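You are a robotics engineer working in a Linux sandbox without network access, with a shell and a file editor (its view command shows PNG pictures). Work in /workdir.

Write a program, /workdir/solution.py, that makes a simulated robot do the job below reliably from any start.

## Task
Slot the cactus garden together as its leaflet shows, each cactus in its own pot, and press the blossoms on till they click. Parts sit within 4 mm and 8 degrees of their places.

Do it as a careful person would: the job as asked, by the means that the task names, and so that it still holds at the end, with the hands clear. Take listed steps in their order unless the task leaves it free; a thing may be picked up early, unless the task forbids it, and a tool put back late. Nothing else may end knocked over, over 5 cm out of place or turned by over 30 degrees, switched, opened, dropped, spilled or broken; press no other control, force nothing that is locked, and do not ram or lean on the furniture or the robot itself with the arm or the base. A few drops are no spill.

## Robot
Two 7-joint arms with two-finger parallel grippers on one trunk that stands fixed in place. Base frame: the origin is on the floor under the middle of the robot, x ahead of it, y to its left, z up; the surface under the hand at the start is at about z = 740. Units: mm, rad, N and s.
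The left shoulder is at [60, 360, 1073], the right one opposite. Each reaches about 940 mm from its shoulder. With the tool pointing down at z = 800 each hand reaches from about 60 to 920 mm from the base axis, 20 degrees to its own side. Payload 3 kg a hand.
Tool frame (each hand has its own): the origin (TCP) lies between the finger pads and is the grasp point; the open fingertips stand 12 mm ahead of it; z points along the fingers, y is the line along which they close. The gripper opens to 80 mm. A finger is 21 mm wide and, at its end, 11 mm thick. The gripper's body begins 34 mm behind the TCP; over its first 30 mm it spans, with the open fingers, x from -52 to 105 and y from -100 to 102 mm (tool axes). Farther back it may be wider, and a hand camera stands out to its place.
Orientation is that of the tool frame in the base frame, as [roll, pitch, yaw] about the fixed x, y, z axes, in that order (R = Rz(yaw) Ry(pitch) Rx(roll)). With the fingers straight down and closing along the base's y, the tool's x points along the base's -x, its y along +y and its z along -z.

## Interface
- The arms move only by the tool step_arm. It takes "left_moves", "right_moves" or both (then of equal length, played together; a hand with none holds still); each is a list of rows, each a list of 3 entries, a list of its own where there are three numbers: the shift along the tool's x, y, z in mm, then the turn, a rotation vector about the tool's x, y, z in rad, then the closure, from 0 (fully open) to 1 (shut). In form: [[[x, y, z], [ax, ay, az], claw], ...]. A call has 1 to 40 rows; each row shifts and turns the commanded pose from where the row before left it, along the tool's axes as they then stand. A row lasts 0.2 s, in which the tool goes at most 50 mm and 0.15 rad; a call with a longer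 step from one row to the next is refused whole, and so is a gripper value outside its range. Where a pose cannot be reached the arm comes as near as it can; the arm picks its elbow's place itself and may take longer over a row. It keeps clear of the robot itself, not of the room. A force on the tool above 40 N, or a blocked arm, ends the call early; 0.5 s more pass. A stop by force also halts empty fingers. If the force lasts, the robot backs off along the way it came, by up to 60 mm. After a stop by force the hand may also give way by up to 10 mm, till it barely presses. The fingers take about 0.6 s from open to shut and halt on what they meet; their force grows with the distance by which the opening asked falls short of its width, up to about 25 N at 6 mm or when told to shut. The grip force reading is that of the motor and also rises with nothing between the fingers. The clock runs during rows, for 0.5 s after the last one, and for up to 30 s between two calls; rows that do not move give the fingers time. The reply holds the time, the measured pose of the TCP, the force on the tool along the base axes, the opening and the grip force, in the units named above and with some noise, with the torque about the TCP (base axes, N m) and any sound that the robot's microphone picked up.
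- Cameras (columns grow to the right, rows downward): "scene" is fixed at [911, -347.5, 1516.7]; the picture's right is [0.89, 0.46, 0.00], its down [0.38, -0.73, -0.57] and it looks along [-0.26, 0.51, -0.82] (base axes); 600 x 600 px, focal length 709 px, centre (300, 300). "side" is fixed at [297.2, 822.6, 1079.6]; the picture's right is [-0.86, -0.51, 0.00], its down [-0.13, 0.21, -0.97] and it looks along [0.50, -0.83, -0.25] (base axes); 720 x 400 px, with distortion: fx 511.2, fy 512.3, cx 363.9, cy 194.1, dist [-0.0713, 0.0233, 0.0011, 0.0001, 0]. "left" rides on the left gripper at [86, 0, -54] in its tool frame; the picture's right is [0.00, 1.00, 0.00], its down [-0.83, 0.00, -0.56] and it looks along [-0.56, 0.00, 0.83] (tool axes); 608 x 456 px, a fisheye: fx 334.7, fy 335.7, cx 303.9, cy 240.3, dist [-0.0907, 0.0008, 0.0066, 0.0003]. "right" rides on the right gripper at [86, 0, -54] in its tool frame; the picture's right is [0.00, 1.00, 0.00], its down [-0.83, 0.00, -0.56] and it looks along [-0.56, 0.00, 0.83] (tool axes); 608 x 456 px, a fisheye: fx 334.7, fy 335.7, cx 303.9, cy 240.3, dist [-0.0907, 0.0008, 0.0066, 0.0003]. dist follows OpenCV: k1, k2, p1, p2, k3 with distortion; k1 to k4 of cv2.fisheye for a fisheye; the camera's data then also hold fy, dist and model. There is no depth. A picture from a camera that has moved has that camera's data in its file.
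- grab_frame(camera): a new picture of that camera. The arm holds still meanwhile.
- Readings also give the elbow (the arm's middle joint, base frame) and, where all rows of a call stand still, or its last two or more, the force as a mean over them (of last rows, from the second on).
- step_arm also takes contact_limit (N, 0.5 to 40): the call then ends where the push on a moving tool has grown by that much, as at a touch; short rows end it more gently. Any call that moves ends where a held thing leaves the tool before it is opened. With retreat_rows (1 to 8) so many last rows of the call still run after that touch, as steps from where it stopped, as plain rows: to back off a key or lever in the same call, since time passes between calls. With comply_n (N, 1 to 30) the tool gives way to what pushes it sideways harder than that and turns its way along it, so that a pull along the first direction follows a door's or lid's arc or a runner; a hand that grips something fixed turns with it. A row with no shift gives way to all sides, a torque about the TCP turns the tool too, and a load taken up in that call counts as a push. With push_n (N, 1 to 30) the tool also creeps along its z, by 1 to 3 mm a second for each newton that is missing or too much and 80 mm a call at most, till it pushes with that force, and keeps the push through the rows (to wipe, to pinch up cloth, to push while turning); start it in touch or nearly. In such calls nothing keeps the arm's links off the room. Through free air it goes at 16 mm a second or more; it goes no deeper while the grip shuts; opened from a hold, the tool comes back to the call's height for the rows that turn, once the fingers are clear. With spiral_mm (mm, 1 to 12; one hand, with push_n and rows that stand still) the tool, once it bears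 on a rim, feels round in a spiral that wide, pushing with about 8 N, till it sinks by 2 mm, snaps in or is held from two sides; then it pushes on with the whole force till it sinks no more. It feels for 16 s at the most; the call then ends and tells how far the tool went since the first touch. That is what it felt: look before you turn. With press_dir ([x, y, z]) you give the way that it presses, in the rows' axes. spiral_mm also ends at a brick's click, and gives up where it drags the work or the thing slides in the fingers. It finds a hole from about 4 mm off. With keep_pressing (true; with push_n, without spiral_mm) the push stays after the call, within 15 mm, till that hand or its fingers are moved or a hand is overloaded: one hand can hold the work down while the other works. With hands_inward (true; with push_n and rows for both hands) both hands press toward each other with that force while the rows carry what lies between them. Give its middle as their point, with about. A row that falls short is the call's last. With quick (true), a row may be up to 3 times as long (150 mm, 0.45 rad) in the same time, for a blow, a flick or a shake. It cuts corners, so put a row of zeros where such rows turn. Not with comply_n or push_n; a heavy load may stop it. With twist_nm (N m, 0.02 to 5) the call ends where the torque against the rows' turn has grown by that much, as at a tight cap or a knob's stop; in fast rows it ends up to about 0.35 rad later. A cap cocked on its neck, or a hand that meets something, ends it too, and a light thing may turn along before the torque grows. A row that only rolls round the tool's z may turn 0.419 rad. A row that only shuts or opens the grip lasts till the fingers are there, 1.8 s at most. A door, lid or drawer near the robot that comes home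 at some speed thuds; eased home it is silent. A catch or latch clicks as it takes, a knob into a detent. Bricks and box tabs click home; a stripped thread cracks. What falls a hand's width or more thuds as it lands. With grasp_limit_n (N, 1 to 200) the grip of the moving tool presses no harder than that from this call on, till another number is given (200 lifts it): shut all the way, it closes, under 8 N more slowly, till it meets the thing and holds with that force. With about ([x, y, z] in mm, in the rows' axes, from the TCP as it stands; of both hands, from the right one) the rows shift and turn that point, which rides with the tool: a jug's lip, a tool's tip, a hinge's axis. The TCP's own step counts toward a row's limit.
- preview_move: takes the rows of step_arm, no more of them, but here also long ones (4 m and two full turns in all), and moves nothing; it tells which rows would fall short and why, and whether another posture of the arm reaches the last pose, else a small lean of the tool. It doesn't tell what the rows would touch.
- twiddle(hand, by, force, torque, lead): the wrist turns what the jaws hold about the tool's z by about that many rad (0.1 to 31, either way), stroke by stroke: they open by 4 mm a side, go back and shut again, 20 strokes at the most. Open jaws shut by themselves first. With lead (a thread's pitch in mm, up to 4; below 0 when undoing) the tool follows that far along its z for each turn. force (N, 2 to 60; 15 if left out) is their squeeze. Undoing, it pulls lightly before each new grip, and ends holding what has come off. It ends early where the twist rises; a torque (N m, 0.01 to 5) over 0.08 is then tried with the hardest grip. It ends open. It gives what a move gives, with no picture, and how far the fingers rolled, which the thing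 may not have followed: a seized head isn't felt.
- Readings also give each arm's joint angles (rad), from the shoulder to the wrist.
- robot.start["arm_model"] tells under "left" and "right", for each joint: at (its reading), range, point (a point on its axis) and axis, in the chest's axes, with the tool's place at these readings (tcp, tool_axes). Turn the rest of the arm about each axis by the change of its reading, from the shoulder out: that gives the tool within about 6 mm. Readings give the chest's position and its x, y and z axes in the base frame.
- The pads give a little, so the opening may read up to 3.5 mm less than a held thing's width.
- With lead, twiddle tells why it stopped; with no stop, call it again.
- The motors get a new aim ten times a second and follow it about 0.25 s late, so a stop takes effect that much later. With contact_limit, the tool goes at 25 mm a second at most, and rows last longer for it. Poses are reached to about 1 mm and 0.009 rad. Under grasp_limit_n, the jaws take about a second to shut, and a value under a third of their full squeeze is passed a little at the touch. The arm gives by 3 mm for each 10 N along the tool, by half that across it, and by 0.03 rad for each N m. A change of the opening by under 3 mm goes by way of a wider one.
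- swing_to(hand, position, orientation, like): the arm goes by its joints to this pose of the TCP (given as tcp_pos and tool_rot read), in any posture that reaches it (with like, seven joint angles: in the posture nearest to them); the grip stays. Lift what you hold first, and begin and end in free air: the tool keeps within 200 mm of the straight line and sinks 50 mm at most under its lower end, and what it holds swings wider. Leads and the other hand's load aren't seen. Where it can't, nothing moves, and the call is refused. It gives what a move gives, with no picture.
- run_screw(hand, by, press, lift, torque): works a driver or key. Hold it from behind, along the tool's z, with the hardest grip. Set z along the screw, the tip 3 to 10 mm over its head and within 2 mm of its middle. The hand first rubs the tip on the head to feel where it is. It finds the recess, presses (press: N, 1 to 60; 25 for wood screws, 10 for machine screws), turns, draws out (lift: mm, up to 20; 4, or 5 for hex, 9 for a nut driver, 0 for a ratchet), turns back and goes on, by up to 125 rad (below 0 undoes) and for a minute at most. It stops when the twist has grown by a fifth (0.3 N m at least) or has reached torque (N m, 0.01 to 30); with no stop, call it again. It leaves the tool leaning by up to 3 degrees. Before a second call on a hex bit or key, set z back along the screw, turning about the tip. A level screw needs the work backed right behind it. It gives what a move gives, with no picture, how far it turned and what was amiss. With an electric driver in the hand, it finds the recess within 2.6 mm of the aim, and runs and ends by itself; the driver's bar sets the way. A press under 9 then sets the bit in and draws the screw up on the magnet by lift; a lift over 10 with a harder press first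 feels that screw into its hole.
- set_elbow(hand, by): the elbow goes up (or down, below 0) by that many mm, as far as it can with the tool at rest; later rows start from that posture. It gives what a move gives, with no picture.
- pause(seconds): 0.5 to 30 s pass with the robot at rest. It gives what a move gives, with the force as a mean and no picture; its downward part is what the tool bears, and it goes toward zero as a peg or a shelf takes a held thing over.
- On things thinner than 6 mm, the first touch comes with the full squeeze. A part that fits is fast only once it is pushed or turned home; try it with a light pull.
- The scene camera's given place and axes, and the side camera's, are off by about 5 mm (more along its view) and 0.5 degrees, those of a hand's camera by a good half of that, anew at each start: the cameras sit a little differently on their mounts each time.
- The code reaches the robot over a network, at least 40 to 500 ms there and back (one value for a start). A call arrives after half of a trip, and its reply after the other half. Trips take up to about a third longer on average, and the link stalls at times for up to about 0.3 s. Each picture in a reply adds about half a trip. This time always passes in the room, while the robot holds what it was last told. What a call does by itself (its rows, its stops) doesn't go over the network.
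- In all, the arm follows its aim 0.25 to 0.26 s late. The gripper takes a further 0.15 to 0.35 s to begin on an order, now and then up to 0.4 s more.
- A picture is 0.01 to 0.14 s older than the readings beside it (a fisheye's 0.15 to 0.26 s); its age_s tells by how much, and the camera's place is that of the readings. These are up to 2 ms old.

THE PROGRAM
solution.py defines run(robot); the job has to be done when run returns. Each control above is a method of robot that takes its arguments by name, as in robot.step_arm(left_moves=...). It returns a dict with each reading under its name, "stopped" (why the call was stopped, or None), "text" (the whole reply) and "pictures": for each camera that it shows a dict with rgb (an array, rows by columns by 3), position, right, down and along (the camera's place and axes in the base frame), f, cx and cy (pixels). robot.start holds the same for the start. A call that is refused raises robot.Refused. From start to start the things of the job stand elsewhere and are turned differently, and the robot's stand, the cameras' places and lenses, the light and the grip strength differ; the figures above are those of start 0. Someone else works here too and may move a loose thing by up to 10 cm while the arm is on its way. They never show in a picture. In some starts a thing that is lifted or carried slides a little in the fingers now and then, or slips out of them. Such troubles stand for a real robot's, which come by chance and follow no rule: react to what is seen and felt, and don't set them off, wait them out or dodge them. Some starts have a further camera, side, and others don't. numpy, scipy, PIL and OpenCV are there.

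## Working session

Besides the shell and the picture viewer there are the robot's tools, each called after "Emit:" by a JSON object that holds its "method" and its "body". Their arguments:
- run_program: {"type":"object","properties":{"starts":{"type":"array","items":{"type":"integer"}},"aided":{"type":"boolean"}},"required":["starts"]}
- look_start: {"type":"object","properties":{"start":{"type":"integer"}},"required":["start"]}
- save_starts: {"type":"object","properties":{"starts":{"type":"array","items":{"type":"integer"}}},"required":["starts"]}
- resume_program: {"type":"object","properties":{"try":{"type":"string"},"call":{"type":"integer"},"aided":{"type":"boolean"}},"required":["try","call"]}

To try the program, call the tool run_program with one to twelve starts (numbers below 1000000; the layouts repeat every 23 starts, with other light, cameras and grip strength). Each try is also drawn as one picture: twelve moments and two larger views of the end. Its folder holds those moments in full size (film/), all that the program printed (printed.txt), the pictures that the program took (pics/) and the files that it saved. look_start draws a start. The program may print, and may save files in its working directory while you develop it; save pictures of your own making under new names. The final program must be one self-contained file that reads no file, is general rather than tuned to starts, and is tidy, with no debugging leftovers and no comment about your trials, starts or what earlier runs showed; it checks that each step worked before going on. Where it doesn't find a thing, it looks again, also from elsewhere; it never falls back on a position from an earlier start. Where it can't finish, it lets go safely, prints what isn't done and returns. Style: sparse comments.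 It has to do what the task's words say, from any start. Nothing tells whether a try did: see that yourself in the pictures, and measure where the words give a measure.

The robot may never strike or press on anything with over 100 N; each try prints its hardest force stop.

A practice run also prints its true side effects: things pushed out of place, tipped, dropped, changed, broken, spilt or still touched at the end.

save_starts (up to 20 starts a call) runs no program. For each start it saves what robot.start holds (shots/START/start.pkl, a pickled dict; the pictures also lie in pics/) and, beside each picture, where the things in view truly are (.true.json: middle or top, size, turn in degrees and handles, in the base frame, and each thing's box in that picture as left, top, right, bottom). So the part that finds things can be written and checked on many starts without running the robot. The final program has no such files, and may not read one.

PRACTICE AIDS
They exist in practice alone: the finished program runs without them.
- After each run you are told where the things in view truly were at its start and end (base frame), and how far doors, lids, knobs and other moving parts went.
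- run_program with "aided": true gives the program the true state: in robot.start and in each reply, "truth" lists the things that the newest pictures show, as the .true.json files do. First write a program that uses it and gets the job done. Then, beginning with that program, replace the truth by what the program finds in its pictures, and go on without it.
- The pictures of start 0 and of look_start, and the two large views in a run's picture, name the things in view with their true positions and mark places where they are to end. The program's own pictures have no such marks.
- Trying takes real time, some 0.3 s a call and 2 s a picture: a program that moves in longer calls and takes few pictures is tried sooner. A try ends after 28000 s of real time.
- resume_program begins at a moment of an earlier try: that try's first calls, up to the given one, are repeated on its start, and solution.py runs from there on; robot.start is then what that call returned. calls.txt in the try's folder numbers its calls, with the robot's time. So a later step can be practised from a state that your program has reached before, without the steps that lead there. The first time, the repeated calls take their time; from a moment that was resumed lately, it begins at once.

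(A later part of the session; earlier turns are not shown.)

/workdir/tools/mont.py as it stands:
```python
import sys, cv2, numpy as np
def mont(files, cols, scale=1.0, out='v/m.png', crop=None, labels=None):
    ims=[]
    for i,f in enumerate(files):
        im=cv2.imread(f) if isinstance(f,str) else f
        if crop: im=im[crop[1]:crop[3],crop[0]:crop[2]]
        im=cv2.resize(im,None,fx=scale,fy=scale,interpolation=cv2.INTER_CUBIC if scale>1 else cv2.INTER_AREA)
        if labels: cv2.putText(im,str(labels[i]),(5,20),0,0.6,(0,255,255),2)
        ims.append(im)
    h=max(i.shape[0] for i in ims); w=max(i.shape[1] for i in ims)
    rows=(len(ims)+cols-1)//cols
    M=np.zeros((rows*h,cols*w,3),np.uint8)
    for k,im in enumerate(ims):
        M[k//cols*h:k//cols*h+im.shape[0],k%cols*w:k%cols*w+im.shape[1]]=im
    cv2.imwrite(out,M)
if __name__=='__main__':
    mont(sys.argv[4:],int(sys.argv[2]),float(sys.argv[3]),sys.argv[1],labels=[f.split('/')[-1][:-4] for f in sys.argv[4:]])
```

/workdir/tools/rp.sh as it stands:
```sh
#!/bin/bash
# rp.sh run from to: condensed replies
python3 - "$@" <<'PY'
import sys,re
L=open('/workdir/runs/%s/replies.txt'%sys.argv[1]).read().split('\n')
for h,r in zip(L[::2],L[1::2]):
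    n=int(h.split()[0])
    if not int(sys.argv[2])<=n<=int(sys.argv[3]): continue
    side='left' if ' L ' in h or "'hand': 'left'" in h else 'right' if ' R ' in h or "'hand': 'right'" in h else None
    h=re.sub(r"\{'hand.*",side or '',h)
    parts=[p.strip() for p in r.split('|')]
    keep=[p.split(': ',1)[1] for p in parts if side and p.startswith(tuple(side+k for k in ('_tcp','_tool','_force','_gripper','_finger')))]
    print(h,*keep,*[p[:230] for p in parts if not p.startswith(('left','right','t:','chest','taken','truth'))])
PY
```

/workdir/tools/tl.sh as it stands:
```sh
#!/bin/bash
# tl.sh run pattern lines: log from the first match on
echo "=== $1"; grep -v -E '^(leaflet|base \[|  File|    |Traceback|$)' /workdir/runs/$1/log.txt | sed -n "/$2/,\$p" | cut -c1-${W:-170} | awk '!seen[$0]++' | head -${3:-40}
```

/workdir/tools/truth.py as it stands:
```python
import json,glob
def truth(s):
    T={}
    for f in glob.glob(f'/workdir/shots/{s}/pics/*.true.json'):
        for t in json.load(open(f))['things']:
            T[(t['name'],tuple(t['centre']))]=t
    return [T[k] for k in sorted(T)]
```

```bash
cd /workdir; tools/rp.sh 028_start9 38 52 | cut -c1-260; grep -n -A1 '^4[0-9] swing' runs/028_start9/replies.txt | cut -c1-900 | tail -6; sed -n 44,52p runs/028_start9/calls.txt | cut -c1-300; grep -h refused runs/028*/log.txt | awk '!s[$0]++' | cut -c1-200 | grep -v '805.57\|587.52'
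```

```text
38 step_arm R n=7 {'contact_limit': 6} [805.5, -110.3, 773.7] [3.14, -0.653, -0.729] [-0.3, 0.2, 0.7] 79.7 0.2
39 step_arm R n=2 {} [805.5, -110.3, 773.9] [3.14, -0.653, -0.729] [-0.1, -0.5, -0.4] 79.7 0.2
40 step_arm R n=1 {} [805.5, -110.0, 773.8] [3.135, -0.658, -0.726] [-1.1, -0.6, -0.2] 66.7 32.8
41 step_arm R n=6 {'contact_limit': 10} [805.2, -110.1, 797.3] [3.136, -0.658, -0.726] [-0.2, -0.7, -0.6] 66.7 32.2
42 step_arm R n=4 {} [806.2, -109.9, 823.9] [3.133, -0.659, -0.725] [0.1, 0.7, -0.2] 66.7 33.2
43 grab_frame  n=0 {'camera': 'right'}
44 swing_to  n=0 right [806.0, -111.8, 880.3] [3.133, -0.659, -0.727] [-0.3, -0.2, -1.2] 66.7 33.3
51 step_arm L n=3 {} [425.2, 425.8, 1012.7] [-3.137, 0.001, -2.963] [-1.1, 0.0, -0.9] 79.9 0.1
52 step_arm L n=1 {} [425.2, 425.8, 1012.7] [-3.137, 0.001, -2.963] [-0.7, 1.1, -0.1] 79.9 0.2
87:44 swing_to  n=0 {'hand': 'right', 'position': [805.3911527815158, -110.353154581018, 880.0], 'orientation': [3.1378772279169658, -0.6570391255777722, -0.7285616784627169], 'like': [0.5134995951050826, 0.8799209928494759, -0.14458845258613812, 1.3394472058725848, -0.7215119528548596, 0.7863729816643382, -1.4901972864321609]}
88-   t: 103.4 | left_tcp_pos: [425.2, 425.8, 1012.7] | left_tool_rot: [-3.137, 0.001, -2.963] | left_force: [-0.4, 0.6, -0.4] | left_torque: [0.02, 0.0, -0.01] | left_gripper_width: 79.9 | left_finger_force: 0.0 | left_joint angles: [-0.157, -0.473, -0.023, 2.707, -0.007, 0.906, 0.005] | left_elbow: [-6.7, 350.1, 1392.4] | right_tcp_pos: [806.0, -111.8, 880.3] | right_tool_rot: [3.133, -0.659, -0.727] | right_force: [-0.3, -0.2, -1.2] | right_torque: [-0.02, -0.05, -0.03] | right_gripper_width: 66.7 | right_finger_force: 33.3 | right_joint angles: [0.527, 0.887, -0.161, 1.328, -0.702, 0.789, -1.501] | right_elbow: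 [322.4, -220.1, 1209.6] | chest position: [0.9, 1.4, 1073.4] | chest axes: [[1.0, 0.0, 0.0], [0.0, 1.0, 0.0], [0.0, 0.0, 1.0]]
44 103.4 s swing_to
45 108.2 s step_arm
46 109.1 s step_arm
47 110.6 s step_arm
48 116.5 s step_arm
49 117.4 s step_arm
50 118.8 s step_arm
51 124.8 s step_arm
52 125.8 s step_arm
refused it found no way there; nothing moved right [ 585.93 -122.55  868.84] [ 425.15 -425.03 1013.41] [280. 231. 175. 117.  70.  31.] [  2.  25. -18. 139.  30. -17.  -4.]
refused it found no way there; nothing moved right [ 585.93 -122.55  900.  ] [ 425.15 -425.03 1013.41] [280. 235. 180. 121.  70.  32.] [ 10.  21. -26. 139.  36. -12.  -9.]
refused it found no way there; nothing moved right [ 585.93 -122.55  940.  ] [ 425.15 -425.03 1013.41] [280. 213. 154.  98.  49.  28.] [-30.  11.  -1. 132. -80.   5.  87.]
refused it found no way there; nothing moved right [ 587.66 -210.45  891.07] [ 425.12 -424.97 1013.32] [235. 184. 136.  86.  52.  47.] [-24.  14.   4. 133. -98.  12. 113.]
refused it found no way there; nothing moved right [ 587.66 -210.45  940.  ] [ 425.12 -424.97 1013.32] [235. 187. 144.  96.  58.  35.] [-28.   7.   8. 137. -82.  12.  97.]
refused it found no way there; nothing moved right [ 587.66 -210.45  891.07] [ 587.59 -210.41  979.94] [38. 36. 33. 34. 39. 47.] [-24.  14.   4. 133. -98.  12. 113.]
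refused it found no way there; nothing moved left [ 650.84  -18.52 1000.  ] [ 601.67 -106.15 1000.3 ] [ 68. 111. 143. 167. 193. 207.] [ 46.  21. -14. 111. -95.  21. -57.]
refused it found no way there; nothing moved right [635.72 -55.02 889.71] [ 423.73 -423.45 1013.36] [375. 315. 254. 195. 135.  54.] [-16.  27. -10. 114. -56.  29. 104.]
refused it found no way there; nothing moved right [635.72 -55.02 920.  ] [ 423.73 -423.45 1013.36] [375. 316. 257. 197. 136.  49.] [-17.  24.  -8. 115. -54.  32. 100.]
refused it found no way there; nothing moved right [635.72 -55.02 960.  ] [ 423.73 -423.45 1013.36] [375. 317. 259. 200. 135.  46.] [-16.  20.  -9. 115. -50.  35.  95.]
refused it found no way there; nothing moved right [634.07 -25.85 867.32] [ 424.18 -423.24 1013.21] [386. 322. 245. 164.  90.  28.] [-14.  33. -14. 123.  10.  -9.   6.]
refused it found no way there; nothing moved right [634.07 -25.85 900.  ] [ 424.18 -423.24 1013.21] [386. 322. 244. 163.  90.  27.] [-12.  28. -17. 124.   4.  -6.  11.]
refused it found no way there; nothing moved right [634.07 -25.85 940.  ] [ 424.18 -423.24 1013.21] [386. 318. 239. 158.  83.  24.] [-15.  23. -17. 124. -17.  -1.  28.]
refused it found no way there; nothing moved right [590.2  -22.13 866.15] [ 424.12 -423.18 1013.21] [373. 301. 220. 139.  69.  28.] [-20.  29.  -9. 130.  13. -14.  -0.]
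refused it found no way there; nothing moved right [590.2  -22.13 900.  ] [ 424.12 -423.18 1013.21] [373. 304. 227. 149.  76.  26.] [-16.  24. -13. 131.  13. -10.  -0.]
refused it found no way there; nothing moved right [590.2  -22.13 940.  ] [ 424.12 -423.18 1013.21] [373. 305. 232. 152.  77.  25.] [-14.  18. -19. 132.  -4.  -5.  15.]
refused it found no way there; nothing moved right [ 591.09 -125.98  867.45] [ 422.78 -422.72 1013.32] [305. 258. 194. 132.  76.  36.] [  3.  26. -19. 138.  29. -16.  -2.]
refused it found no way there; nothing moved right [ 591.09 -125.98  900.  ] [ 422.78 -422.72 1013.32] [305. 261. 200. 139.  82.  36.] [ 12.  22. -27. 138.  35. -12.  -7.]
refused it found no way there; nothing moved right [ 591.09 -125.98  940.  ] [ 422.78 -422.72 1013.32] [305. 239. 179. 123.  73.  44.] [-20.  12. -10. 132. -76.   4.  85.]
refused it found no way there; nothing moved left [584.36 165.39 954.35] [ 422.51  425.71 1013.68] [250. 194. 149. 103.  71.  48.] [ 26.   7.   0. 136.  76.   8. -87.]
refused it found no way there; nothing moved left [584.36 165.39 954.35] [ 584.31  165.39 1000.  ] [40. 39. 40. 41. 44. 48.] [ 26.   7.   0. 136.  76.   8. -87.]
refused it found no way there; nothing moved left [ 584.36  165.39 1040.  ] [ 584.31  165.39 1000.  ] [40. 38. 36. 35. 35. 35.] [ 23.  -4.  -0. 140.  44.  14. -57.]
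refused it found no way there; nothing moved left [ 584.31  165.39 1020.  ] [ 584.31  165.39 1000.  ] [40. 39. 38. 37. 36. 35.] [ 30.  -2.  -6. 140.  50.  12. -62.]
refused it found no way there; nothing moved left [ 584.31  165.39 1080.  ] [ 584.31  165.39 1000.  ] [40. 35. 33. 34. 38. 44.] [ 26.  -9.  -5. 139.  33.  19. -47.]
refused it found no way there; nothing moved left [626.35  23.78 967.13] [ 422.66  425.8  1013.32] [403. 331. 260. 189. 120.  44.] [ 28.  18.   4. 119.  54.  18. -77.]
refused it found no way there; nothing moved left [ 626.35   23.78 1000.  ] [ 422.66  425.8  1013.32] [403. 333. 262. 190. 120.  46.] [ 25.  15.   7. 119.  48.  20. -71.]
refused it found no way there; nothing moved left [ 626.35   23.78 1040.  ] [ 422.66  425.8  1013.32] [403. 334. 264. 193. 120.  51.] [ 30.  11.  -0. 118.  44.  25. -66.]
refused it found no way there; nothing moved left [ 605.86   59.27 1027.46] [ 422.66  425.8  1013.32] [403. 343. 279. 213. 147.  81.] [ 21.   8.   6. 122.  26.  30. -52.]
refused it found no way there; nothing moved left [ 605.86   59.27 1040.  ] [ 544.7   181.13 1040.18] [186. 165. 145. 124. 103.  82.] [ 29.   7.  -1. 122.  26.  32. -52.]
refused it found no way there; nothing moved left [ 605.86   59.27 1027.46] [ 544.64  181.   1080.15] [185. 165. 143. 122. 102.  81.] [ 21.   8.   6. 122.  26.  30. -52.]
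refused it found no way there; nothing moved left [584.83 -10.25 967.13] [ 544.64  181.   1080.15] [185. 145. 107.  76.  51.  26.] [ 28.  16.   9. 129.  14.  -1. -18.]
refused it found no way there; nothing moved left [ 584.83  -10.25 1000.  ] [ 544.64  181.   1080.15] [185. 146. 108.  75.  48.  27.] [ 33.  12.   4. 128.  17.   4. -19.]
refused it found no way there; nothing moved left [584.83 -10.25 967.13] [519.82  35.87 979.97] [102.  87.  73.  56.  41.  26.] [ 28.  16.   9. 129.  14.  -1. -18.]
refused it found no way there; nothing moved left [585.32 141.95 962.16] [ 423.85  423.88 1013.28] [259. 199. 150. 108.  76.  51.] [ 18.   7.  10. 136.  71.   6. -80.]
refused it found no way there; nothing moved left [585.32 141.95 962.16] [584.87 142.09 999.85] [41. 41. 42. 45. 47. 51.] [ 18.   7.  10. 136.  71.   6. -80.]
refused it found no way there; nothing moved left [ 585.32  141.95 1040.  ] [584.87 142.09 999.85] [41. 39. 37. 35. 34. 34.] [ 25.  -3.   0. 139.  43.  13. -54.]
refused it found no way there; nothing moved right [627.62   5.04 986.9 ] [ 424.24 -424.97 1013.1 ] [419. 348. 272. 196. 113.  32.] [-27.  18.  -7. 117. -47.  18.  69.]
refused it found no way there; nothing moved right [ 627.62    5.04 1020.  ] [ 424.24 -424.97 1013.1 ] [419. 350. 274. 196. 119.  34.] [-28.  15.  -5. 117. -43.  21.  64.]
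refused it found no way there; nothing moved right [ 627.62    5.04 1040.  ] [ 560.06 -138.06 1039.76] [168. 144. 119.  94.  67.  39.] [-26.  13.  -6. 116. -39.  23.  61.]
refused it found no way there; nothing moved right [ 680.      5.89 1011.56] [ 560.06 -138.06 1039.76] [168. 141. 114.  85.  57.  31.] [-25.  26.  -2.  96. -28.  45.  71.]
refused it found no way there; nothing moved right [ 680.      5.89 1040.  ] [ 639.53  -42.01 1040.  ] [82. 71. 59. 48. 38. 28.] [-25.  24.  -2.  95. -27.  48.  69.]
refused it found no way there; nothing moved right [ 680.      5.89 1011.56] [ 639.64  -42.04 1080.09] [84. 71. 59. 48. 40. 31.] [-25.  26.  -2.  96. -28.  45.  71.]
refused it found no way there; nothing moved right [ 607.14  -30.42 1046.56] [ 639.64  -42.04 1080.09] [84. 81. 78. 76. 75. 75.] [-33.   8.   4. 119. -25.  33.  49.]
refused it found no way there; nothing moved right [ 628.81  -38.16 1073.39] [ 639.64  -42.04 1080.09] [84. 83. 82. 82. 81. 80.] [-21.  10.  -6. 112. -23.  41.  52.]
refused it found no way there; nothing moved right [ 607.14  -30.42 1046.56] [ 639.78  -41.93 1099.61] [84. 81. 78. 76. 75. 75.] [-33.   8.   4. 119. -25.  33.  49.]
refused it found no way there; nothing moved left [599.02 182.25 952.49] [ 424.82  423.66 1012.54] [235. 183. 140.  95.  60.  38.] [ 15.   8.   8. 135.  75.   9. -89.]
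refused it found no way there; nothing moved left [ 599.02  182.25 1000.  ] [ 424.82  423.66 1012.54] [235. 187. 147. 105.  68.  28.] [  6.   1.  16. 138.  58.  12. -72.]
refused it found no way there; nothing moved left [ 599.02  182.25 1040.  ] [ 424.82  423.66 1012.54] [235. 190. 153. 111.  75.  27.] [ 26.  -4.  -5. 138.  46.  15. -61.]
```

View /workdir/runs/028_start9/film.png

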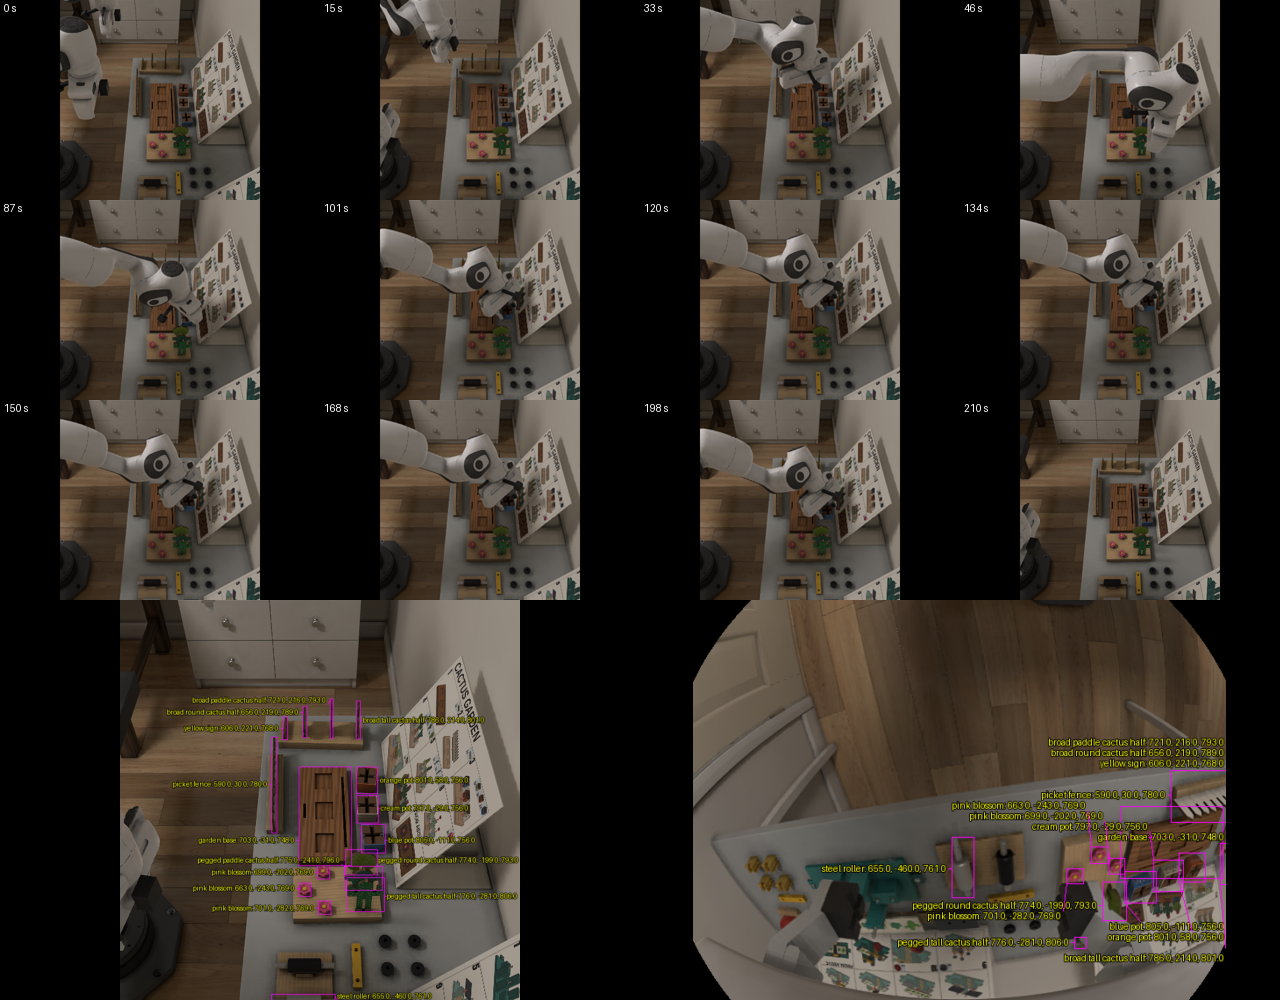

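```bash
cd /workdir; cat tools/show.py; sed -n 30,70p tools/dev.py; ls runs/028_start6/fit_05[5-9]* runs/028_start11/fit_0[56]* runs/028_start3/fit_06[4-6]*; grep sign runs/028_start{6,11,3}/moves.txt
```

```text
exec(open('/workdir/tools/dev.py').read())
# show.py folder call names(comma) scale [crop radius]
c,pics=load_fit(sys.argv[1],int(sys.argv[2]))
things=[c.things[n] for n in sys.argv[3].split(',')]
sc=float(sys.argv[4]) if len(sys.argv)>4 else 1.5
ims=[]
for p in pics:
    crop=None
    if len(sys.argv)>5:
        r=int(sys.argv[5]); z=float(sys.argv[6]) if len(sys.argv)>6 else 10
        uv=p.project(act(inv(p.pose)@things[0].pose,np.array([[0,0,z]])))[0][0]
        crop=(max(0,uv[0]-r),max(0,uv[1]-r),max(0,uv[0]-r)+2*r,max(0,uv[1]-r)+2*r)
    ims.append(overlay(p,things,c.scene,sc,crop,gain=1.3))
mont(ims,2,1,'/workdir/v/a.png')
    Refused=Exception
    def __init__(s,f):
        s.start=pickle.load(open(f,'rb')); s.start.setdefault('arm_model',pickle.load(open('/workdir/runs/017_start0/start.pkl','rb'))['arm_model'])
def load_fit(folder, call):
    c=Builder(Fake(f'/workdir/runs/{folder}/start.pkl'))
    s=pickle.load(open(f'/workdir/runs/{folder}/fit_{call:04d}.pkl','rb')); restore(c,s)
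    pics=[Picture(p['data'],[c.arms[p['arm']].link if p['now'] else link_from(p['hand']),c.arms[p['arm']].mount],c.arms[p['arm']].white,[(T, b if len(b) < 13 else np.delete(b, 4, 0)) for T, b in p['hands']]) for p in s['pics']]
    return c,pics
def load_mark(folder, call):
    c=Builder(Fake(f'/workdir/runs/{folder}/start.pkl'))
    s=pickle.load(open(f'/workdir/runs/{folder}/mark_{call:04d}.pkl','rb')); restore(c,s)
    return c,s
runs/028_start11/fit_0501.pkl
runs/028_start11/fit_0505.pkl
runs/028_start11/fit_0513.pkl
runs/028_start11/fit_0518.pkl
runs/028_start11/fit_0521.pkl
runs/028_start11/fit_0533.pkl
runs/028_start11/fit_0537.pkl
runs/028_start11/fit_0545.pkl
runs/028_start11/fit_0549.pkl
runs/028_start11/fit_0552.pkl
runs/028_start11/fit_0564.pkl
runs/028_start11/fit_0568.pkl
runs/028_start11/fit_0584.pkl
runs/028_start11/fit_0590.pkl
runs/028_start11/fit_0594.pkl
runs/028_start11/fit_0604.pkl
runs/028_start11/fit_0608.pkl
runs/028_start11/fit_0612.pkl
runs/028_start11/fit_0616.pkl
runs/028_start11/fit_0624.pkl
runs/028_start11/fit_0630.pkl
runs/028_start11/fit_0639.pkl
runs/028_start3/fit_0640.pkl
runs/028_start3/fit_0644.pkl
runs/028_start3/fit_0652.pkl
runs/028_start3/fit_0664.pkl
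runs/028_start6/fit_0555.pkl
runs/028_start6/fit_0559.pkl
runs/028_start6/fit_0563.pkl
runs/028_start6/fit_0575.pkl
runs/028_start6/fit_0578.pkl
runs/028_start6/moves.txt:1 yellow sign [591.0, 397.0, 768.0] yaw -91.0 tilt 0 FIRST
runs/028_start6/moves.txt:582 yellow sign [591.0, 404.0, 768.0] yaw -93.0 tilt 2
runs/028_start6/moves.txt:583 yellow sign [590.0, 404.0, 793.0] yaw -93.0 tilt 1
runs/028_start6/moves.txt:584 yellow sign [589.0, 404.0, 818.0] yaw -93.0 tilt 1
runs/028_start6/moves.txt:672 yellow sign [592.0, 405.0, 818.0] yaw -93.0 tilt 1
runs/028_start6/moves.txt:673 yellow sign [591.0, 405.0, 778.0] yaw -93.0 tilt 1
runs/028_start6/moves.txt:674 yellow sign [561.0, 54.0, 55.0] yaw -57.0 tilt 127
runs/028_start6/moves.txt:675 yellow sign [582.0, 18.0, 16.0] yaw 119.0 tilt 0
runs/028_start11/moves.txt:1 yellow sign [594.0, 213.0, 768.0] yaw -88.0 tilt 0 FIRST
runs/028_start11/moves.txt:557 yellow sign [594.0, 213.0, 794.0] yaw -88.0 tilt 0
runs/028_start11/moves.txt:558 yellow sign [595.0, 213.0, 818.0] yaw -88.0 tilt 0
runs/028_start11/moves.txt:559 yellow sign [518.0, 235.0, 886.0] yaw -88.0 tilt 0
runs/028_start11/moves.txt:560 yellow sign [593.0, 22.0, 885.0] yaw 92.0 tilt 0
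runs/028_start11/moves.txt:561 yellow sign [661.0, -20.0, 798.0] yaw 92.0 tilt 0
runs/028_start11/moves.txt:565 yellow sign [661.0, -22.0, 778.0] yaw 92.0 tilt 2
runs/028_start11/moves.txt:572 yellow sign [660.0, -22.0, 772.0] yaw 93.0 tilt 1
runs/028_start11/moves.txt:573 yellow sign [661.0, -22.0, 769.0] yaw 93.0 tilt 1
runs/028_start11/moves.txt:576 yellow sign [660.0, -22.0, 772.0] yaw 93.0 tilt 1
runs/028_start11/moves.txt:580 yellow sign [660.0, -22.0, 762.0] yaw 93.0 tilt 1
runs/028_start11/moves.txt:599 yellow sign [662.0, -20.0, 787.0] yaw 92.0 tilt 1
runs/028_start11/moves.txt:600 yellow sign [662.0, -21.0, 812.0] yaw 92.0 tilt 1
runs/028_start11/moves.txt:601 yellow sign [662.0, -21.0, 798.0] yaw 92.0 tilt 3
runs/028_start11/moves.txt:605 yellow sign [663.0, -22.0, 777.0] yaw 92.0 tilt 4
runs/028_start11/moves.txt:609 yellow sign [666.0, -21.0, 796.0] yaw 92.0 tilt 9
runs/028_start11/moves.txt:613 yellow sign [672.0, -20.0, 796.0] yaw 92.0 tilt 8
runs/028_start11/moves.txt:620 yellow sign [668.0, -20.0, 784.0] yaw 93.0 tilt 9
runs/028_start11/moves.txt:621 yellow sign [626.0, -25.0, 751.0] yaw 79.0 tilt 126
runs/028_start3/moves.txt:1 yellow sign [635.0, 343.0, 768.0] yaw -90.0 tilt 0 FIRST
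runs/028_start3/moves.txt:633 yellow sign [633.0, 344.0, 792.0] yaw -90.0 tilt 0
runs/028_start3/moves.txt:634 yellow sign [632.0, 345.0, 820.0] yaw -90.0 tilt 0
runs/028_start3/moves.txt:635 yellow sign [553.0, 346.0, 887.0] yaw -90.0 tilt 0
runs/028_start3/moves.txt:636 yellow sign [590.0, 111.0, 887.0] yaw 87.0 tilt 0
runs/028_start3/moves.txt:637 yellow sign [663.0, 76.0, 798.0] yaw 87.0 tilt 1
runs/028_start3/moves.txt:641 yellow sign [664.0, 75.0, 778.0] yaw 87.0 tilt 1
runs/028_start3/moves.txt:645 yellow sign [663.0, 75.0, 775.0] yaw 87.0 tilt 1
runs/028_start3/moves.txt:648 yellow sign [662.0, 76.0, 762.0] yaw 87.0 tilt 1
```

```bash
cd /workdir; export OMP_NUM_THREADS=1; python3 tools/show.py 028_start11 584 sign 4 60 15; cp v/a.png v/b.png; python3 tools/show.py 028_start6 563 sign 4 70 15; cp v/a.png v/c.png;  python3 tools/show.py 028_start11 608 sign 4 70 15; python3 -c "
import cv2,numpy as np
ims=[cv2.imread('v/%s.png'%k) for k in 'bca']
w=max(i.shape[1] for i in ims)
cv2.imwrite('v/a.png',np.vstack([np.pad(i,((0,0),(0,w-i.shape[1]),(0,0))) for i in ims]))"; tools/rp.sh 028_start11 600 622 | cut -c1-200
```

```text
600 step_arm L n=4 {} [659.7, -20.4, 824.5] [3.129, -0.858, 0.056] [0.3, 0.5, 0.3] 64.9 30.8
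601 swing_to  n=0 left [660.0, -22.2, 809.1] [-3.137, -0.908, 0.041] [0.1, -0.1, -1.0] 64.9 31.5
602 swing_to  n=0 right [625.2, -242.2, 895.4] [3.134, 0.624, -1.749] [0.7, 0.4, -0.7] 32.7 0.0
603 grab_frame  n=0 {'camera': 'left'}
604 grab_frame  n=0 {'camera': 'right'}
605 step_arm L n=3 {'contact_limit': 8} [659.1, -21.7, 788.1] [3.137, -0.933, 0.045] [0.6, 0.0, 0.0] 64.9 31.2
606 step_arm L n=2 {} [659.1, -21.6, 788.2] [3.135, -0.933, 0.045] [0.7, 0.1, 0.0] 64.9 30.6
607 grab_frame  n=0 {'camera': 'left'}
608 grab_frame  n=0 {'camera': 'right'}
609 step_arm L n=2 {'contact_limit': 8} [662.4, -21.7, 806.2] [3.115, -1.015, 0.057] [0.5, -0.3, 0.2] 64.9 31.3
610 step_arm L n=2 {} [662.4, -21.4, 806.4] [3.115, -1.015, 0.057] [-0.2, 0.3, 0.1] 64.9 31.1
611 grab_frame  n=0 {'camera': 'left'}
612 grab_frame  n=0 {'camera': 'right'}
613 step_arm L n=1 {'contact_limit': 8} [668.3, -20.1, 806.3] [3.114, -1.006, 0.057] [0.3, -0.6, -0.5] 64.9 31.1
614 step_arm L n=2 {} [668.3, -20.2, 806.7] [3.114, -1.006, 0.057] [0.3, -1.0, 0.4] 64.9 30.9
615 grab_frame  n=0 {'camera': 'left'}
616 grab_frame  n=0 {'camera': 'right'}
617 step_arm L n=1 {'contact_limit': 8} [664.8, -20.1, 806.9] [3.117, -1.023, 0.072] [0.4, -0.1, -0.2] 64.9 31.1
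618 step_arm L n=2 {} [664.4, -19.7, 806.9] [3.115, -1.022, 0.071] [-0.6, 0.0, 0.1] 64.9 30.7
619 preview_move L n=1 {} every row is in reach
620 step_arm L n=12 {'contact_limit': 4} [664.6, -20.0, 794.2] [3.118, -1.024, 0.07] [-0.2, -0.7, 0.3] 64.9 30.1
621 step_arm L n=1 {} [664.7, -20.0, 794.4] [3.114, -1.022, 0.072] [-0.2, -0.4, -0.4] 74.0 0.0
622 step_arm L n=7 {} [665.5, -20.2, 844.4] [3.114, -1.022, 0.072] [0.2, -0.4, 0.2] 74.0 0.1
```

View /workdir/v/a.png

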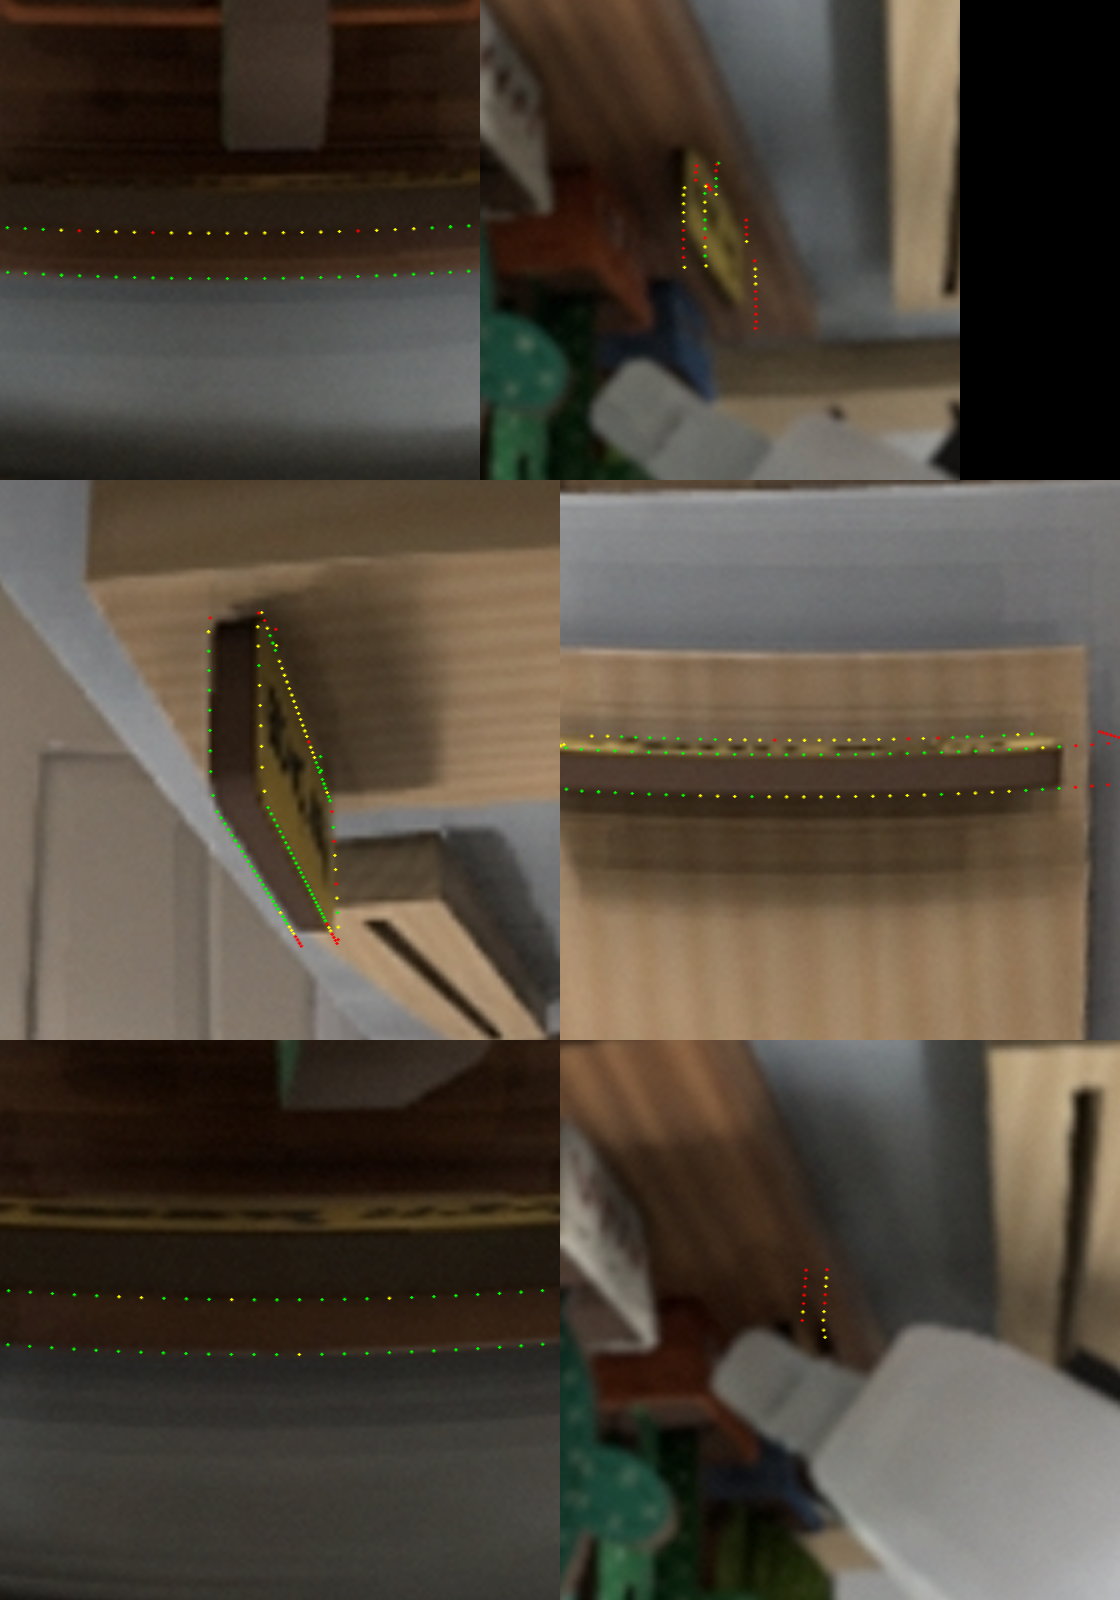

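```bash
cd /workdir; W=200 tools/tl.sh 028_start3 '^cream' 70 | grep -v agree | head -64; grep -h -B8 'insert.*False' runs/028*/log.txt | grep -E 'hover|False' | paste - - | awk '{print $3,$4,$(NF-1),$NF}' | sort | uniq -c | sort -k2 | awk '{print $2,$3}' | sort | uniq -c; grep -h wide runs/028*/log.txt | cut -c1-120
```

```text
=== 028_start3
cream pot l w53 t0 y-3 e0/0 r8,9 s8,38 c15 
orange pot l w53 t0 y176 e0/0 r11,6 s19,48 c8 
blue pot l w53 t0 y176 e0/0 r12,6 s44,42 c2 
fence l w5 t0 y-93 e0/0 r21,14 s57,33 c0 
 pick [ 0.36 -0.   -0.58  0.08  0.14  0.09] [0.58, 0.55]
 width 4.4 5.0 [-0.5 -0.1  0. ]
fence l w5 t0 y-93 e0/0 r30,14 s56,33 c0 HELD
refused it found no way there; nothing moved right [634.07 -25.85 867.32] [ 424.18 -423.24 1013.21] [386. 322. 245. 164.  90.  28.] [-14.  33. -14. 123.  10.  -9.   6.]
refused it found no way there; nothing moved right [634.07 -25.85 900.  ] [ 424.18 -423.24 1013.21] [386. 322. 244. 163.  90.  27.] [-12.  28. -17. 124.   4.  -6.  11.]
refused it found no way there; nothing moved right [634.07 -25.85 940.  ] [ 424.18 -423.24 1013.21] [386. 318. 239. 158.  83.  24.] [-15.  23. -17. 124. -17.  -1.  28.]
 slip [-0.03  0.21  0.14  0.13 -0.39 -0.04] off [ 1.74 -1.52 35.2  -0.37  0.11  0.16] True
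 slip [-0.17  0.17  0.19  0.05 -0.25  0.02] off [ 0.03 -1.3  17.84  2.19  0.09 -0.36] True
#99 hover fence t=179 cpu=59
 insert [0. 0.] 4.03 True 
 insert [0.6 0. ] 0.23 True 
 placed [-0.63  0.25 -0.12  0.03  1.05  0.42]
#106 fence done t=191 cpu=60
blue pot l w53 t0 y176 e0/0 r12,5 s44,42 c2 
 pick [ 0.94  0.57 -0.5   0.3  -0.04  0.08] [0.42, 0.51]
 width 51.6 53.0 [-1.2 -0.1 -0.8]
 in hand 51.6 [-1.06  0.41  0.54  0.37  1.2   0.08] [0.66 0.59 0.58 0.21 0.21]
blue pot l w52 t1 y-3 e0/0 r30,5 s44,52 c3 HELD
 slip [ 0.03 -0.05 -0.13  0.59 -0.69  0.45] off [ 0.26 -0.28 31.39 -0.72 -0.79 -0.64] True
  TRUE SLIDE 129 blue pot [2.38 2.26 0.96] 51.6
 slip [ 0.04 -0.05 -0.2   0.52 -0.78  0.38] off [ 0.52  0.74 11.2   0.21 -0.14  0.27] True
#133 hover blue pot t=243 cpu=68
  TRUE SLIDE 135 blue pot [-1.18 -2.4  -2.19] 51.6
 insert [0. 0.] 0.07 True 
 placed [-0.15 -0.47  0.12  0.14 -0.41  0.02]
#139 blue pot done t=250 cpu=68
cream pot l w53 t0 y-3 e0/0 r5,9 s8,38 c14 
 pick [ 0.33 -0.13 -0.03 -0.31  0.1   0.09] [0.57, 0.69]
 width 51.7 53.0 [-0.2 -0.2  0.6]
 in hand 51.7 [ 2.38 -0.2  -2.73 -0.73  1.23  9.63] [0.37 0.35 0.33 0.3  0.28]
cream pot l w52 t4 y-12 e4/2 r30,8 s12,33 c4 HELD
 slip [-2.48  0.56  3.73  1.93  2.1   7.03] off [-1.7  -0.27 28.72 -3.36 -2.42 -6.84] True
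 slip [-2.53  0.48  3.73  1.71  2.21  6.61] off [ 0.09 -0.41 12.85 -5.03  0.02  0.27] True
#167 hover cream pot t=292 cpu=74
 insert [0. 0.] 6.73 True 
 insert [1.3 0. ] 7.62 True 
  TRUE SLIDE 171 cream pot [-0.49 -2.96 -1.06] 51.7
 insert [-1.3  0. ] 6.13 True 
 insert [0.  1.3] 6.04 True 
 insert [ 0.  -1.3] 3.53 True 
 insert [1.3 1.3] 5.83 True 
 insert [-1.3 -1.3] 5.62 True 
 insert [ 1.3 -1.3] 4.62 True 
 insert [-1.3  1.3] 6.13 True 
 slip [-2.53  0.51  3.73  1.69  2.16  6.57] off [-2.02  1.67 19.18 -4.93  0.08  0.43] True
 slip [-2.55  0.44  3.75  1.68  2.16  6.57] off [-0.1  -0.45 12.29 -5.27  0.06 -0.16] True
#187 hover cream pot t=319 cpu=76
 insert [0. 0.] 5.89 True 
 insert [1.3 0. ] 5.69 True 
 insert [-1.3  0. ] 5.69 True 
      1 broad round
      1 fence t=310
      5 pegged paddle
      5 pegged round
      5 pegged tall
      1 sign t=1135
      1 sign t=1139
  wide sign [0.36 0.36] [-4.81 -2.4   8.93 -3.67  0.81  0.39]
  wide sign [0.17 0.39] [ 2.5   2.68 -7.84  2.51  1.28 -2.47]
  wide sign [0.34 0.24 0.29 0.33 0.36] [-20.03  -0.09   6.61   0.06  -4.3    0.28]
  wide sign [0.21 0.27] [-3.9   0.61 -0.34 -2.02 -6.29  0.22]
  wide sign [0.12 0.16] [-1.9  -0.08 -2.04 -2.86 -1.67 -1.88]
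  wide cream pot [0.4  0.55] [ 0.72  1.14  3.06  7.19 -0.01 -1.63]
  wide blossom 0 [0.32 0.35] [ -0.21  -0.84   0.12  -1.66   1.31 -11.26]
  wide sign [0.19 0.19] [ 4.84 -0.43  3.13 -3.35  1.46 -0.38]
  wide pegged round [0.47 0.5 ] [ 0.96 -0.36 -0.23 -1.36 -0.14  0.07]
  wide blossom 1 [0.32 0.32] [-0.34  0.43  0.74  0.33  1.87  8.54]
  wide broad tall [0.23 0.2  0.27 0.4  0.4 ] [ 1.29  0.42 22.85 -0.12 -0.84  0.21]
  wide broad round [0.32 0.4  0.4  0.4  0.4 ] [ 1.52 -0.01  8.95 -0.03 -0.24  0.79]
  wide sign [0.3  0.31] [ 0.91 -6.82  3.17  0.06 -0.54  1.06]
  wide sign [0.26 0.33] [-2.97  1.44 -3.91  0.42  4.56 -0.23]
  wide broad paddle [0.39 0.46 0.46 0.46 0.26] [-0.23 -0.1   7.37  0.07 -0.92  0.37]
  wide pegged round [0.26 0.32 0.44 0.44 0.44] [ 1.29  0.18 16.99  0.11  0.41 -0.04]
```

```bash
cd /workdir; export OMP_NUM_THREADS=1; W=200 tools/tl.sh 028_start3 '^#187' 50 | grep -v agree | tail -n +9 | head -36; grep 'cream' runs/028_start3/moves.txt; ls runs/028_start3/fit_01[4-9]*; python3 tools/show.py 028_start3 165 "cream pot,base" 2.5 110 20; tools/rp.sh 028_start3 148 156 | cut -c1-200
```

```text
 insert [-1.3 -1.3] 4.69 True 
 insert [ 1.3 -1.3] 4.49 True 
 insert [-1.3  1.3] 6.29 True 
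TROUBLE the cream pot won't go in
#198 trouble t=341 cpu=76
cream pot l w52 t1 y-6 e0/0 r23,15 s37,40 c5 HELD
 slip [-2.56  0.49  3.77  1.71  2.1   6.66] off [-0.35 -0.76 31.62  0.04  0.16 -0.17] True
 slip [-2.63  0.53  3.82  1.75  2.13  6.71] off [ 0.71 -0.47  9.18  0.09  0.02  0.24] True
#211 hover cream pot t=353 cpu=78
 insert [0. 0.] 6.8 True 
 insert [1.3 0. ] 5.99 True 
 insert [-1.3  0. ] 5.4 True 
 insert [0.  1.3] 6.8 True 
 insert [ 0.  -1.3] 6.49 True 
 insert [1.3 1.3] 6.09 True 
 insert [-1.3 -1.3] 6.8 True 
 insert [ 1.3 -1.3] 7.49 True 
 insert [-1.3  1.3] 6.4 True 
 slip [-2.65  0.73  3.84  2.15  2.07  7.25] off [ 0.7   1.17 18.29  0.44  0.09 -0.97] True
 slip [-2.62  0.51  3.79  1.8   2.12  6.69] off [-1.31 -0.23 11.84 -0.34 -0.02  0.54] True
#231 hover cream pot t=380 cpu=80
 insert [0. 0.] 3.84 True 
 insert [1.3 0. ] 6.53 True 
 insert [-1.3  0. ] 7.64 True 
 insert [0.  1.3] 6.93 True 
 insert [ 0.  -1.3] 7.73 True 
 insert [1.3 1.3] 5.83 True 
 insert [-1.3 -1.3] 7.04 True 
 insert [ 1.3 -1.3] 6.43 True 
 insert [-1.3  1.3] 7.24 True 
#242 trouble t=400 cpu=80
cream pot l w52 t12 y-5 e13/5 r25,10 s40,47 c8 HELD
 slip [-2.86  0.87  4.08  2.53  1.8   7.89] off [-0.52 -0.82 36.26 13.72  0.45 -0.72] True
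 slip [-2.98  0.86  4.16  2.49  1.84  7.89] off [ 0.27 -0.7  16.03 13.14 -0.09 -0.11] True
#255 hover cream pot t=413 cpu=82
 insert [0. 0.] 6.9 True 
1 cream pot [808.0, 84.0, 756.0] yaw -89.0 tilt 0 FIRST
153 cream pot [809.0, 82.0, 774.0] yaw -89.0 tilt 3
154 cream pot [809.0, 83.0, 798.0] yaw -89.0 tilt 3
156 cream pot [808.0, 83.0, 860.0] yaw -89.0 tilt 3
157 cream pot [705.0, -16.0, 860.0] yaw -103.0 tilt 3
158 cream pot [706.0, -16.0, 794.0] yaw -103.0 tilt 3
162 cream pot [704.0, -15.0, 778.0] yaw -96.0 tilt 3
169 cream pot [703.0, -16.0, 773.0] yaw -96.0 tilt 3
174 cream pot [702.0, -19.0, 773.0] yaw -96.0 tilt 3
175 cream pot [705.0, -15.0, 773.0] yaw -96.0 tilt 3
176 cream pot [702.0, -15.0, 771.0] yaw -96.0 tilt 3
177 cream pot [704.0, -17.0, 773.0] yaw -96.0 tilt 3
178 cream pot [705.0, -18.0, 784.0] yaw -96.0 tilt 3
182 cream pot [703.0, -16.0, 777.0] yaw -96.0 tilt 3
189 cream pot [703.0, -17.0, 773.0] yaw -96.0 tilt 3
198 cream pot [701.0, -16.0, 785.0] yaw -96.0 tilt 3
202 cream pot [702.0, -14.0, 797.0] yaw -97.0 tilt 2
206 cream pot [701.0, -15.0, 774.0] yaw -96.0 tilt 2
213 cream pot [704.0, -16.0, 773.0] yaw -96.0 tilt 2
214 cream pot [701.0, -16.0, 771.0] yaw -96.0 tilt 2
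215 cream pot [705.0, -16.0, 773.0] yaw -96.0 tilt 2
218 cream pot [701.0, -17.0, 772.0] yaw -96.0 tilt 2
219 cream pot [705.0, -15.0, 773.0] yaw -96.0 tilt 2
220 cream pot [702.0, -14.0, 773.0] yaw -96.0 tilt 2
221 cream pot [705.0, -18.0, 773.0] yaw -96.0 tilt 2
222 cream pot [702.0, -16.0, 784.0] yaw -96.0 tilt 2
226 cream pot [703.0, -15.0, 777.0] yaw -95.0 tilt 1
230 cream pot [702.0, -16.0, 774.0] yaw -96.0 tilt 2
233 cream pot [702.0, -15.0, 769.0] yaw -96.0 tilt 2
235 cream pot [704.0, -15.0, 773.0] yaw -96.0 tilt 2
238 cream pot [701.0, -17.0, 771.0] yaw -96.0 tilt 2
239 cream pot [704.0, -14.0, 773.0] yaw -96.0 tilt 2
240 cream pot [701.0, -14.0, 772.0] yaw -96.0 tilt 2
241 cream pot [704.0, -17.0, 773.0] yaw -96.0 tilt 2
242 cream pot [702.0, -15.0, 783.0] yaw -96.0 tilt 2
246 cream pot [703.0, -11.0, 802.0] yaw -96.0 tilt 15
250 cream pot [701.0, -11.0, 781.0] yaw -95.0 tilt 14
257 cream pot [703.0, -11.0, 777.0] yaw -95.0 tilt 14
258 cream pot [701.0, -12.0, 771.0] yaw -95.0 tilt 14
259 cream pot [701.0, -14.0, 769.0] yaw -95.0 tilt 7
275 cream pot [703.0, -11.0, 793.0] yaw -95.0 tilt 7
276 cream pot [702.0, -13.0, 818.0] yaw -95.0 tilt 7
278 cream pot [702.0, -15.0, 797.0] yaw -93.0 tilt 0
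282 cream pot [701.0, -15.0, 776.0] yaw -93.0 tilt 0
289 cream pot [701.0, -16.0, 766.0] yaw -94.0 tilt 0
runs/028_start3/fit_0144.pkl
runs/028_start3/fit_0148.pkl
runs/028_start3/fit_0161.pkl
runs/028_start3/fit_0165.pkl
runs/028_start3/fit_0181.pkl
runs/028_start3/fit_0185.pkl
148 grab_frame  n=0 {'camera': 'left'}
149 step_arm L n=4 {} [797.1, 83.7, 797.5] [3.138, -0.006, -3.126] [-0.7, -0.4, 0.7] 62.8 0.1
150 step_arm L n=6 {'contact_limit': 6} [800.2, 83.6, 767.9] [3.138, -0.004, -3.126] [0.0, -0.1, 0.1] 62.8 0.0
151 step_arm L n=2 {} [800.2, 83.6, 767.5] [3.138, -0.004, -3.126] [0.3, 0.3, -0.4] 62.8 0.1
152 step_arm L n=1 {} [800.2, 83.6, 767.4] [3.138, -0.006, -3.126] [-0.2, -0.2, 0.6] 51.7 38.8
153 step_arm L n=6 {'contact_limit': 10} [799.6, 83.2, 794.1] [3.138, -0.004, -3.126] [0.9, -0.5, 0.3] 51.7 38.0
154 step_arm L n=4 {} [800.2, 83.1, 816.9] [3.136, -0.006, -3.126] [0.4, -0.2, -0.9] 51.7 37.9
155 grab_frame  n=0 {'camera': 'left'}
156 swing_to  n=0 left [799.2, 82.2, 880.4] [3.136, -0.006, -3.126] [-0.6, -0.2, -0.1] 51.7 39.1
```

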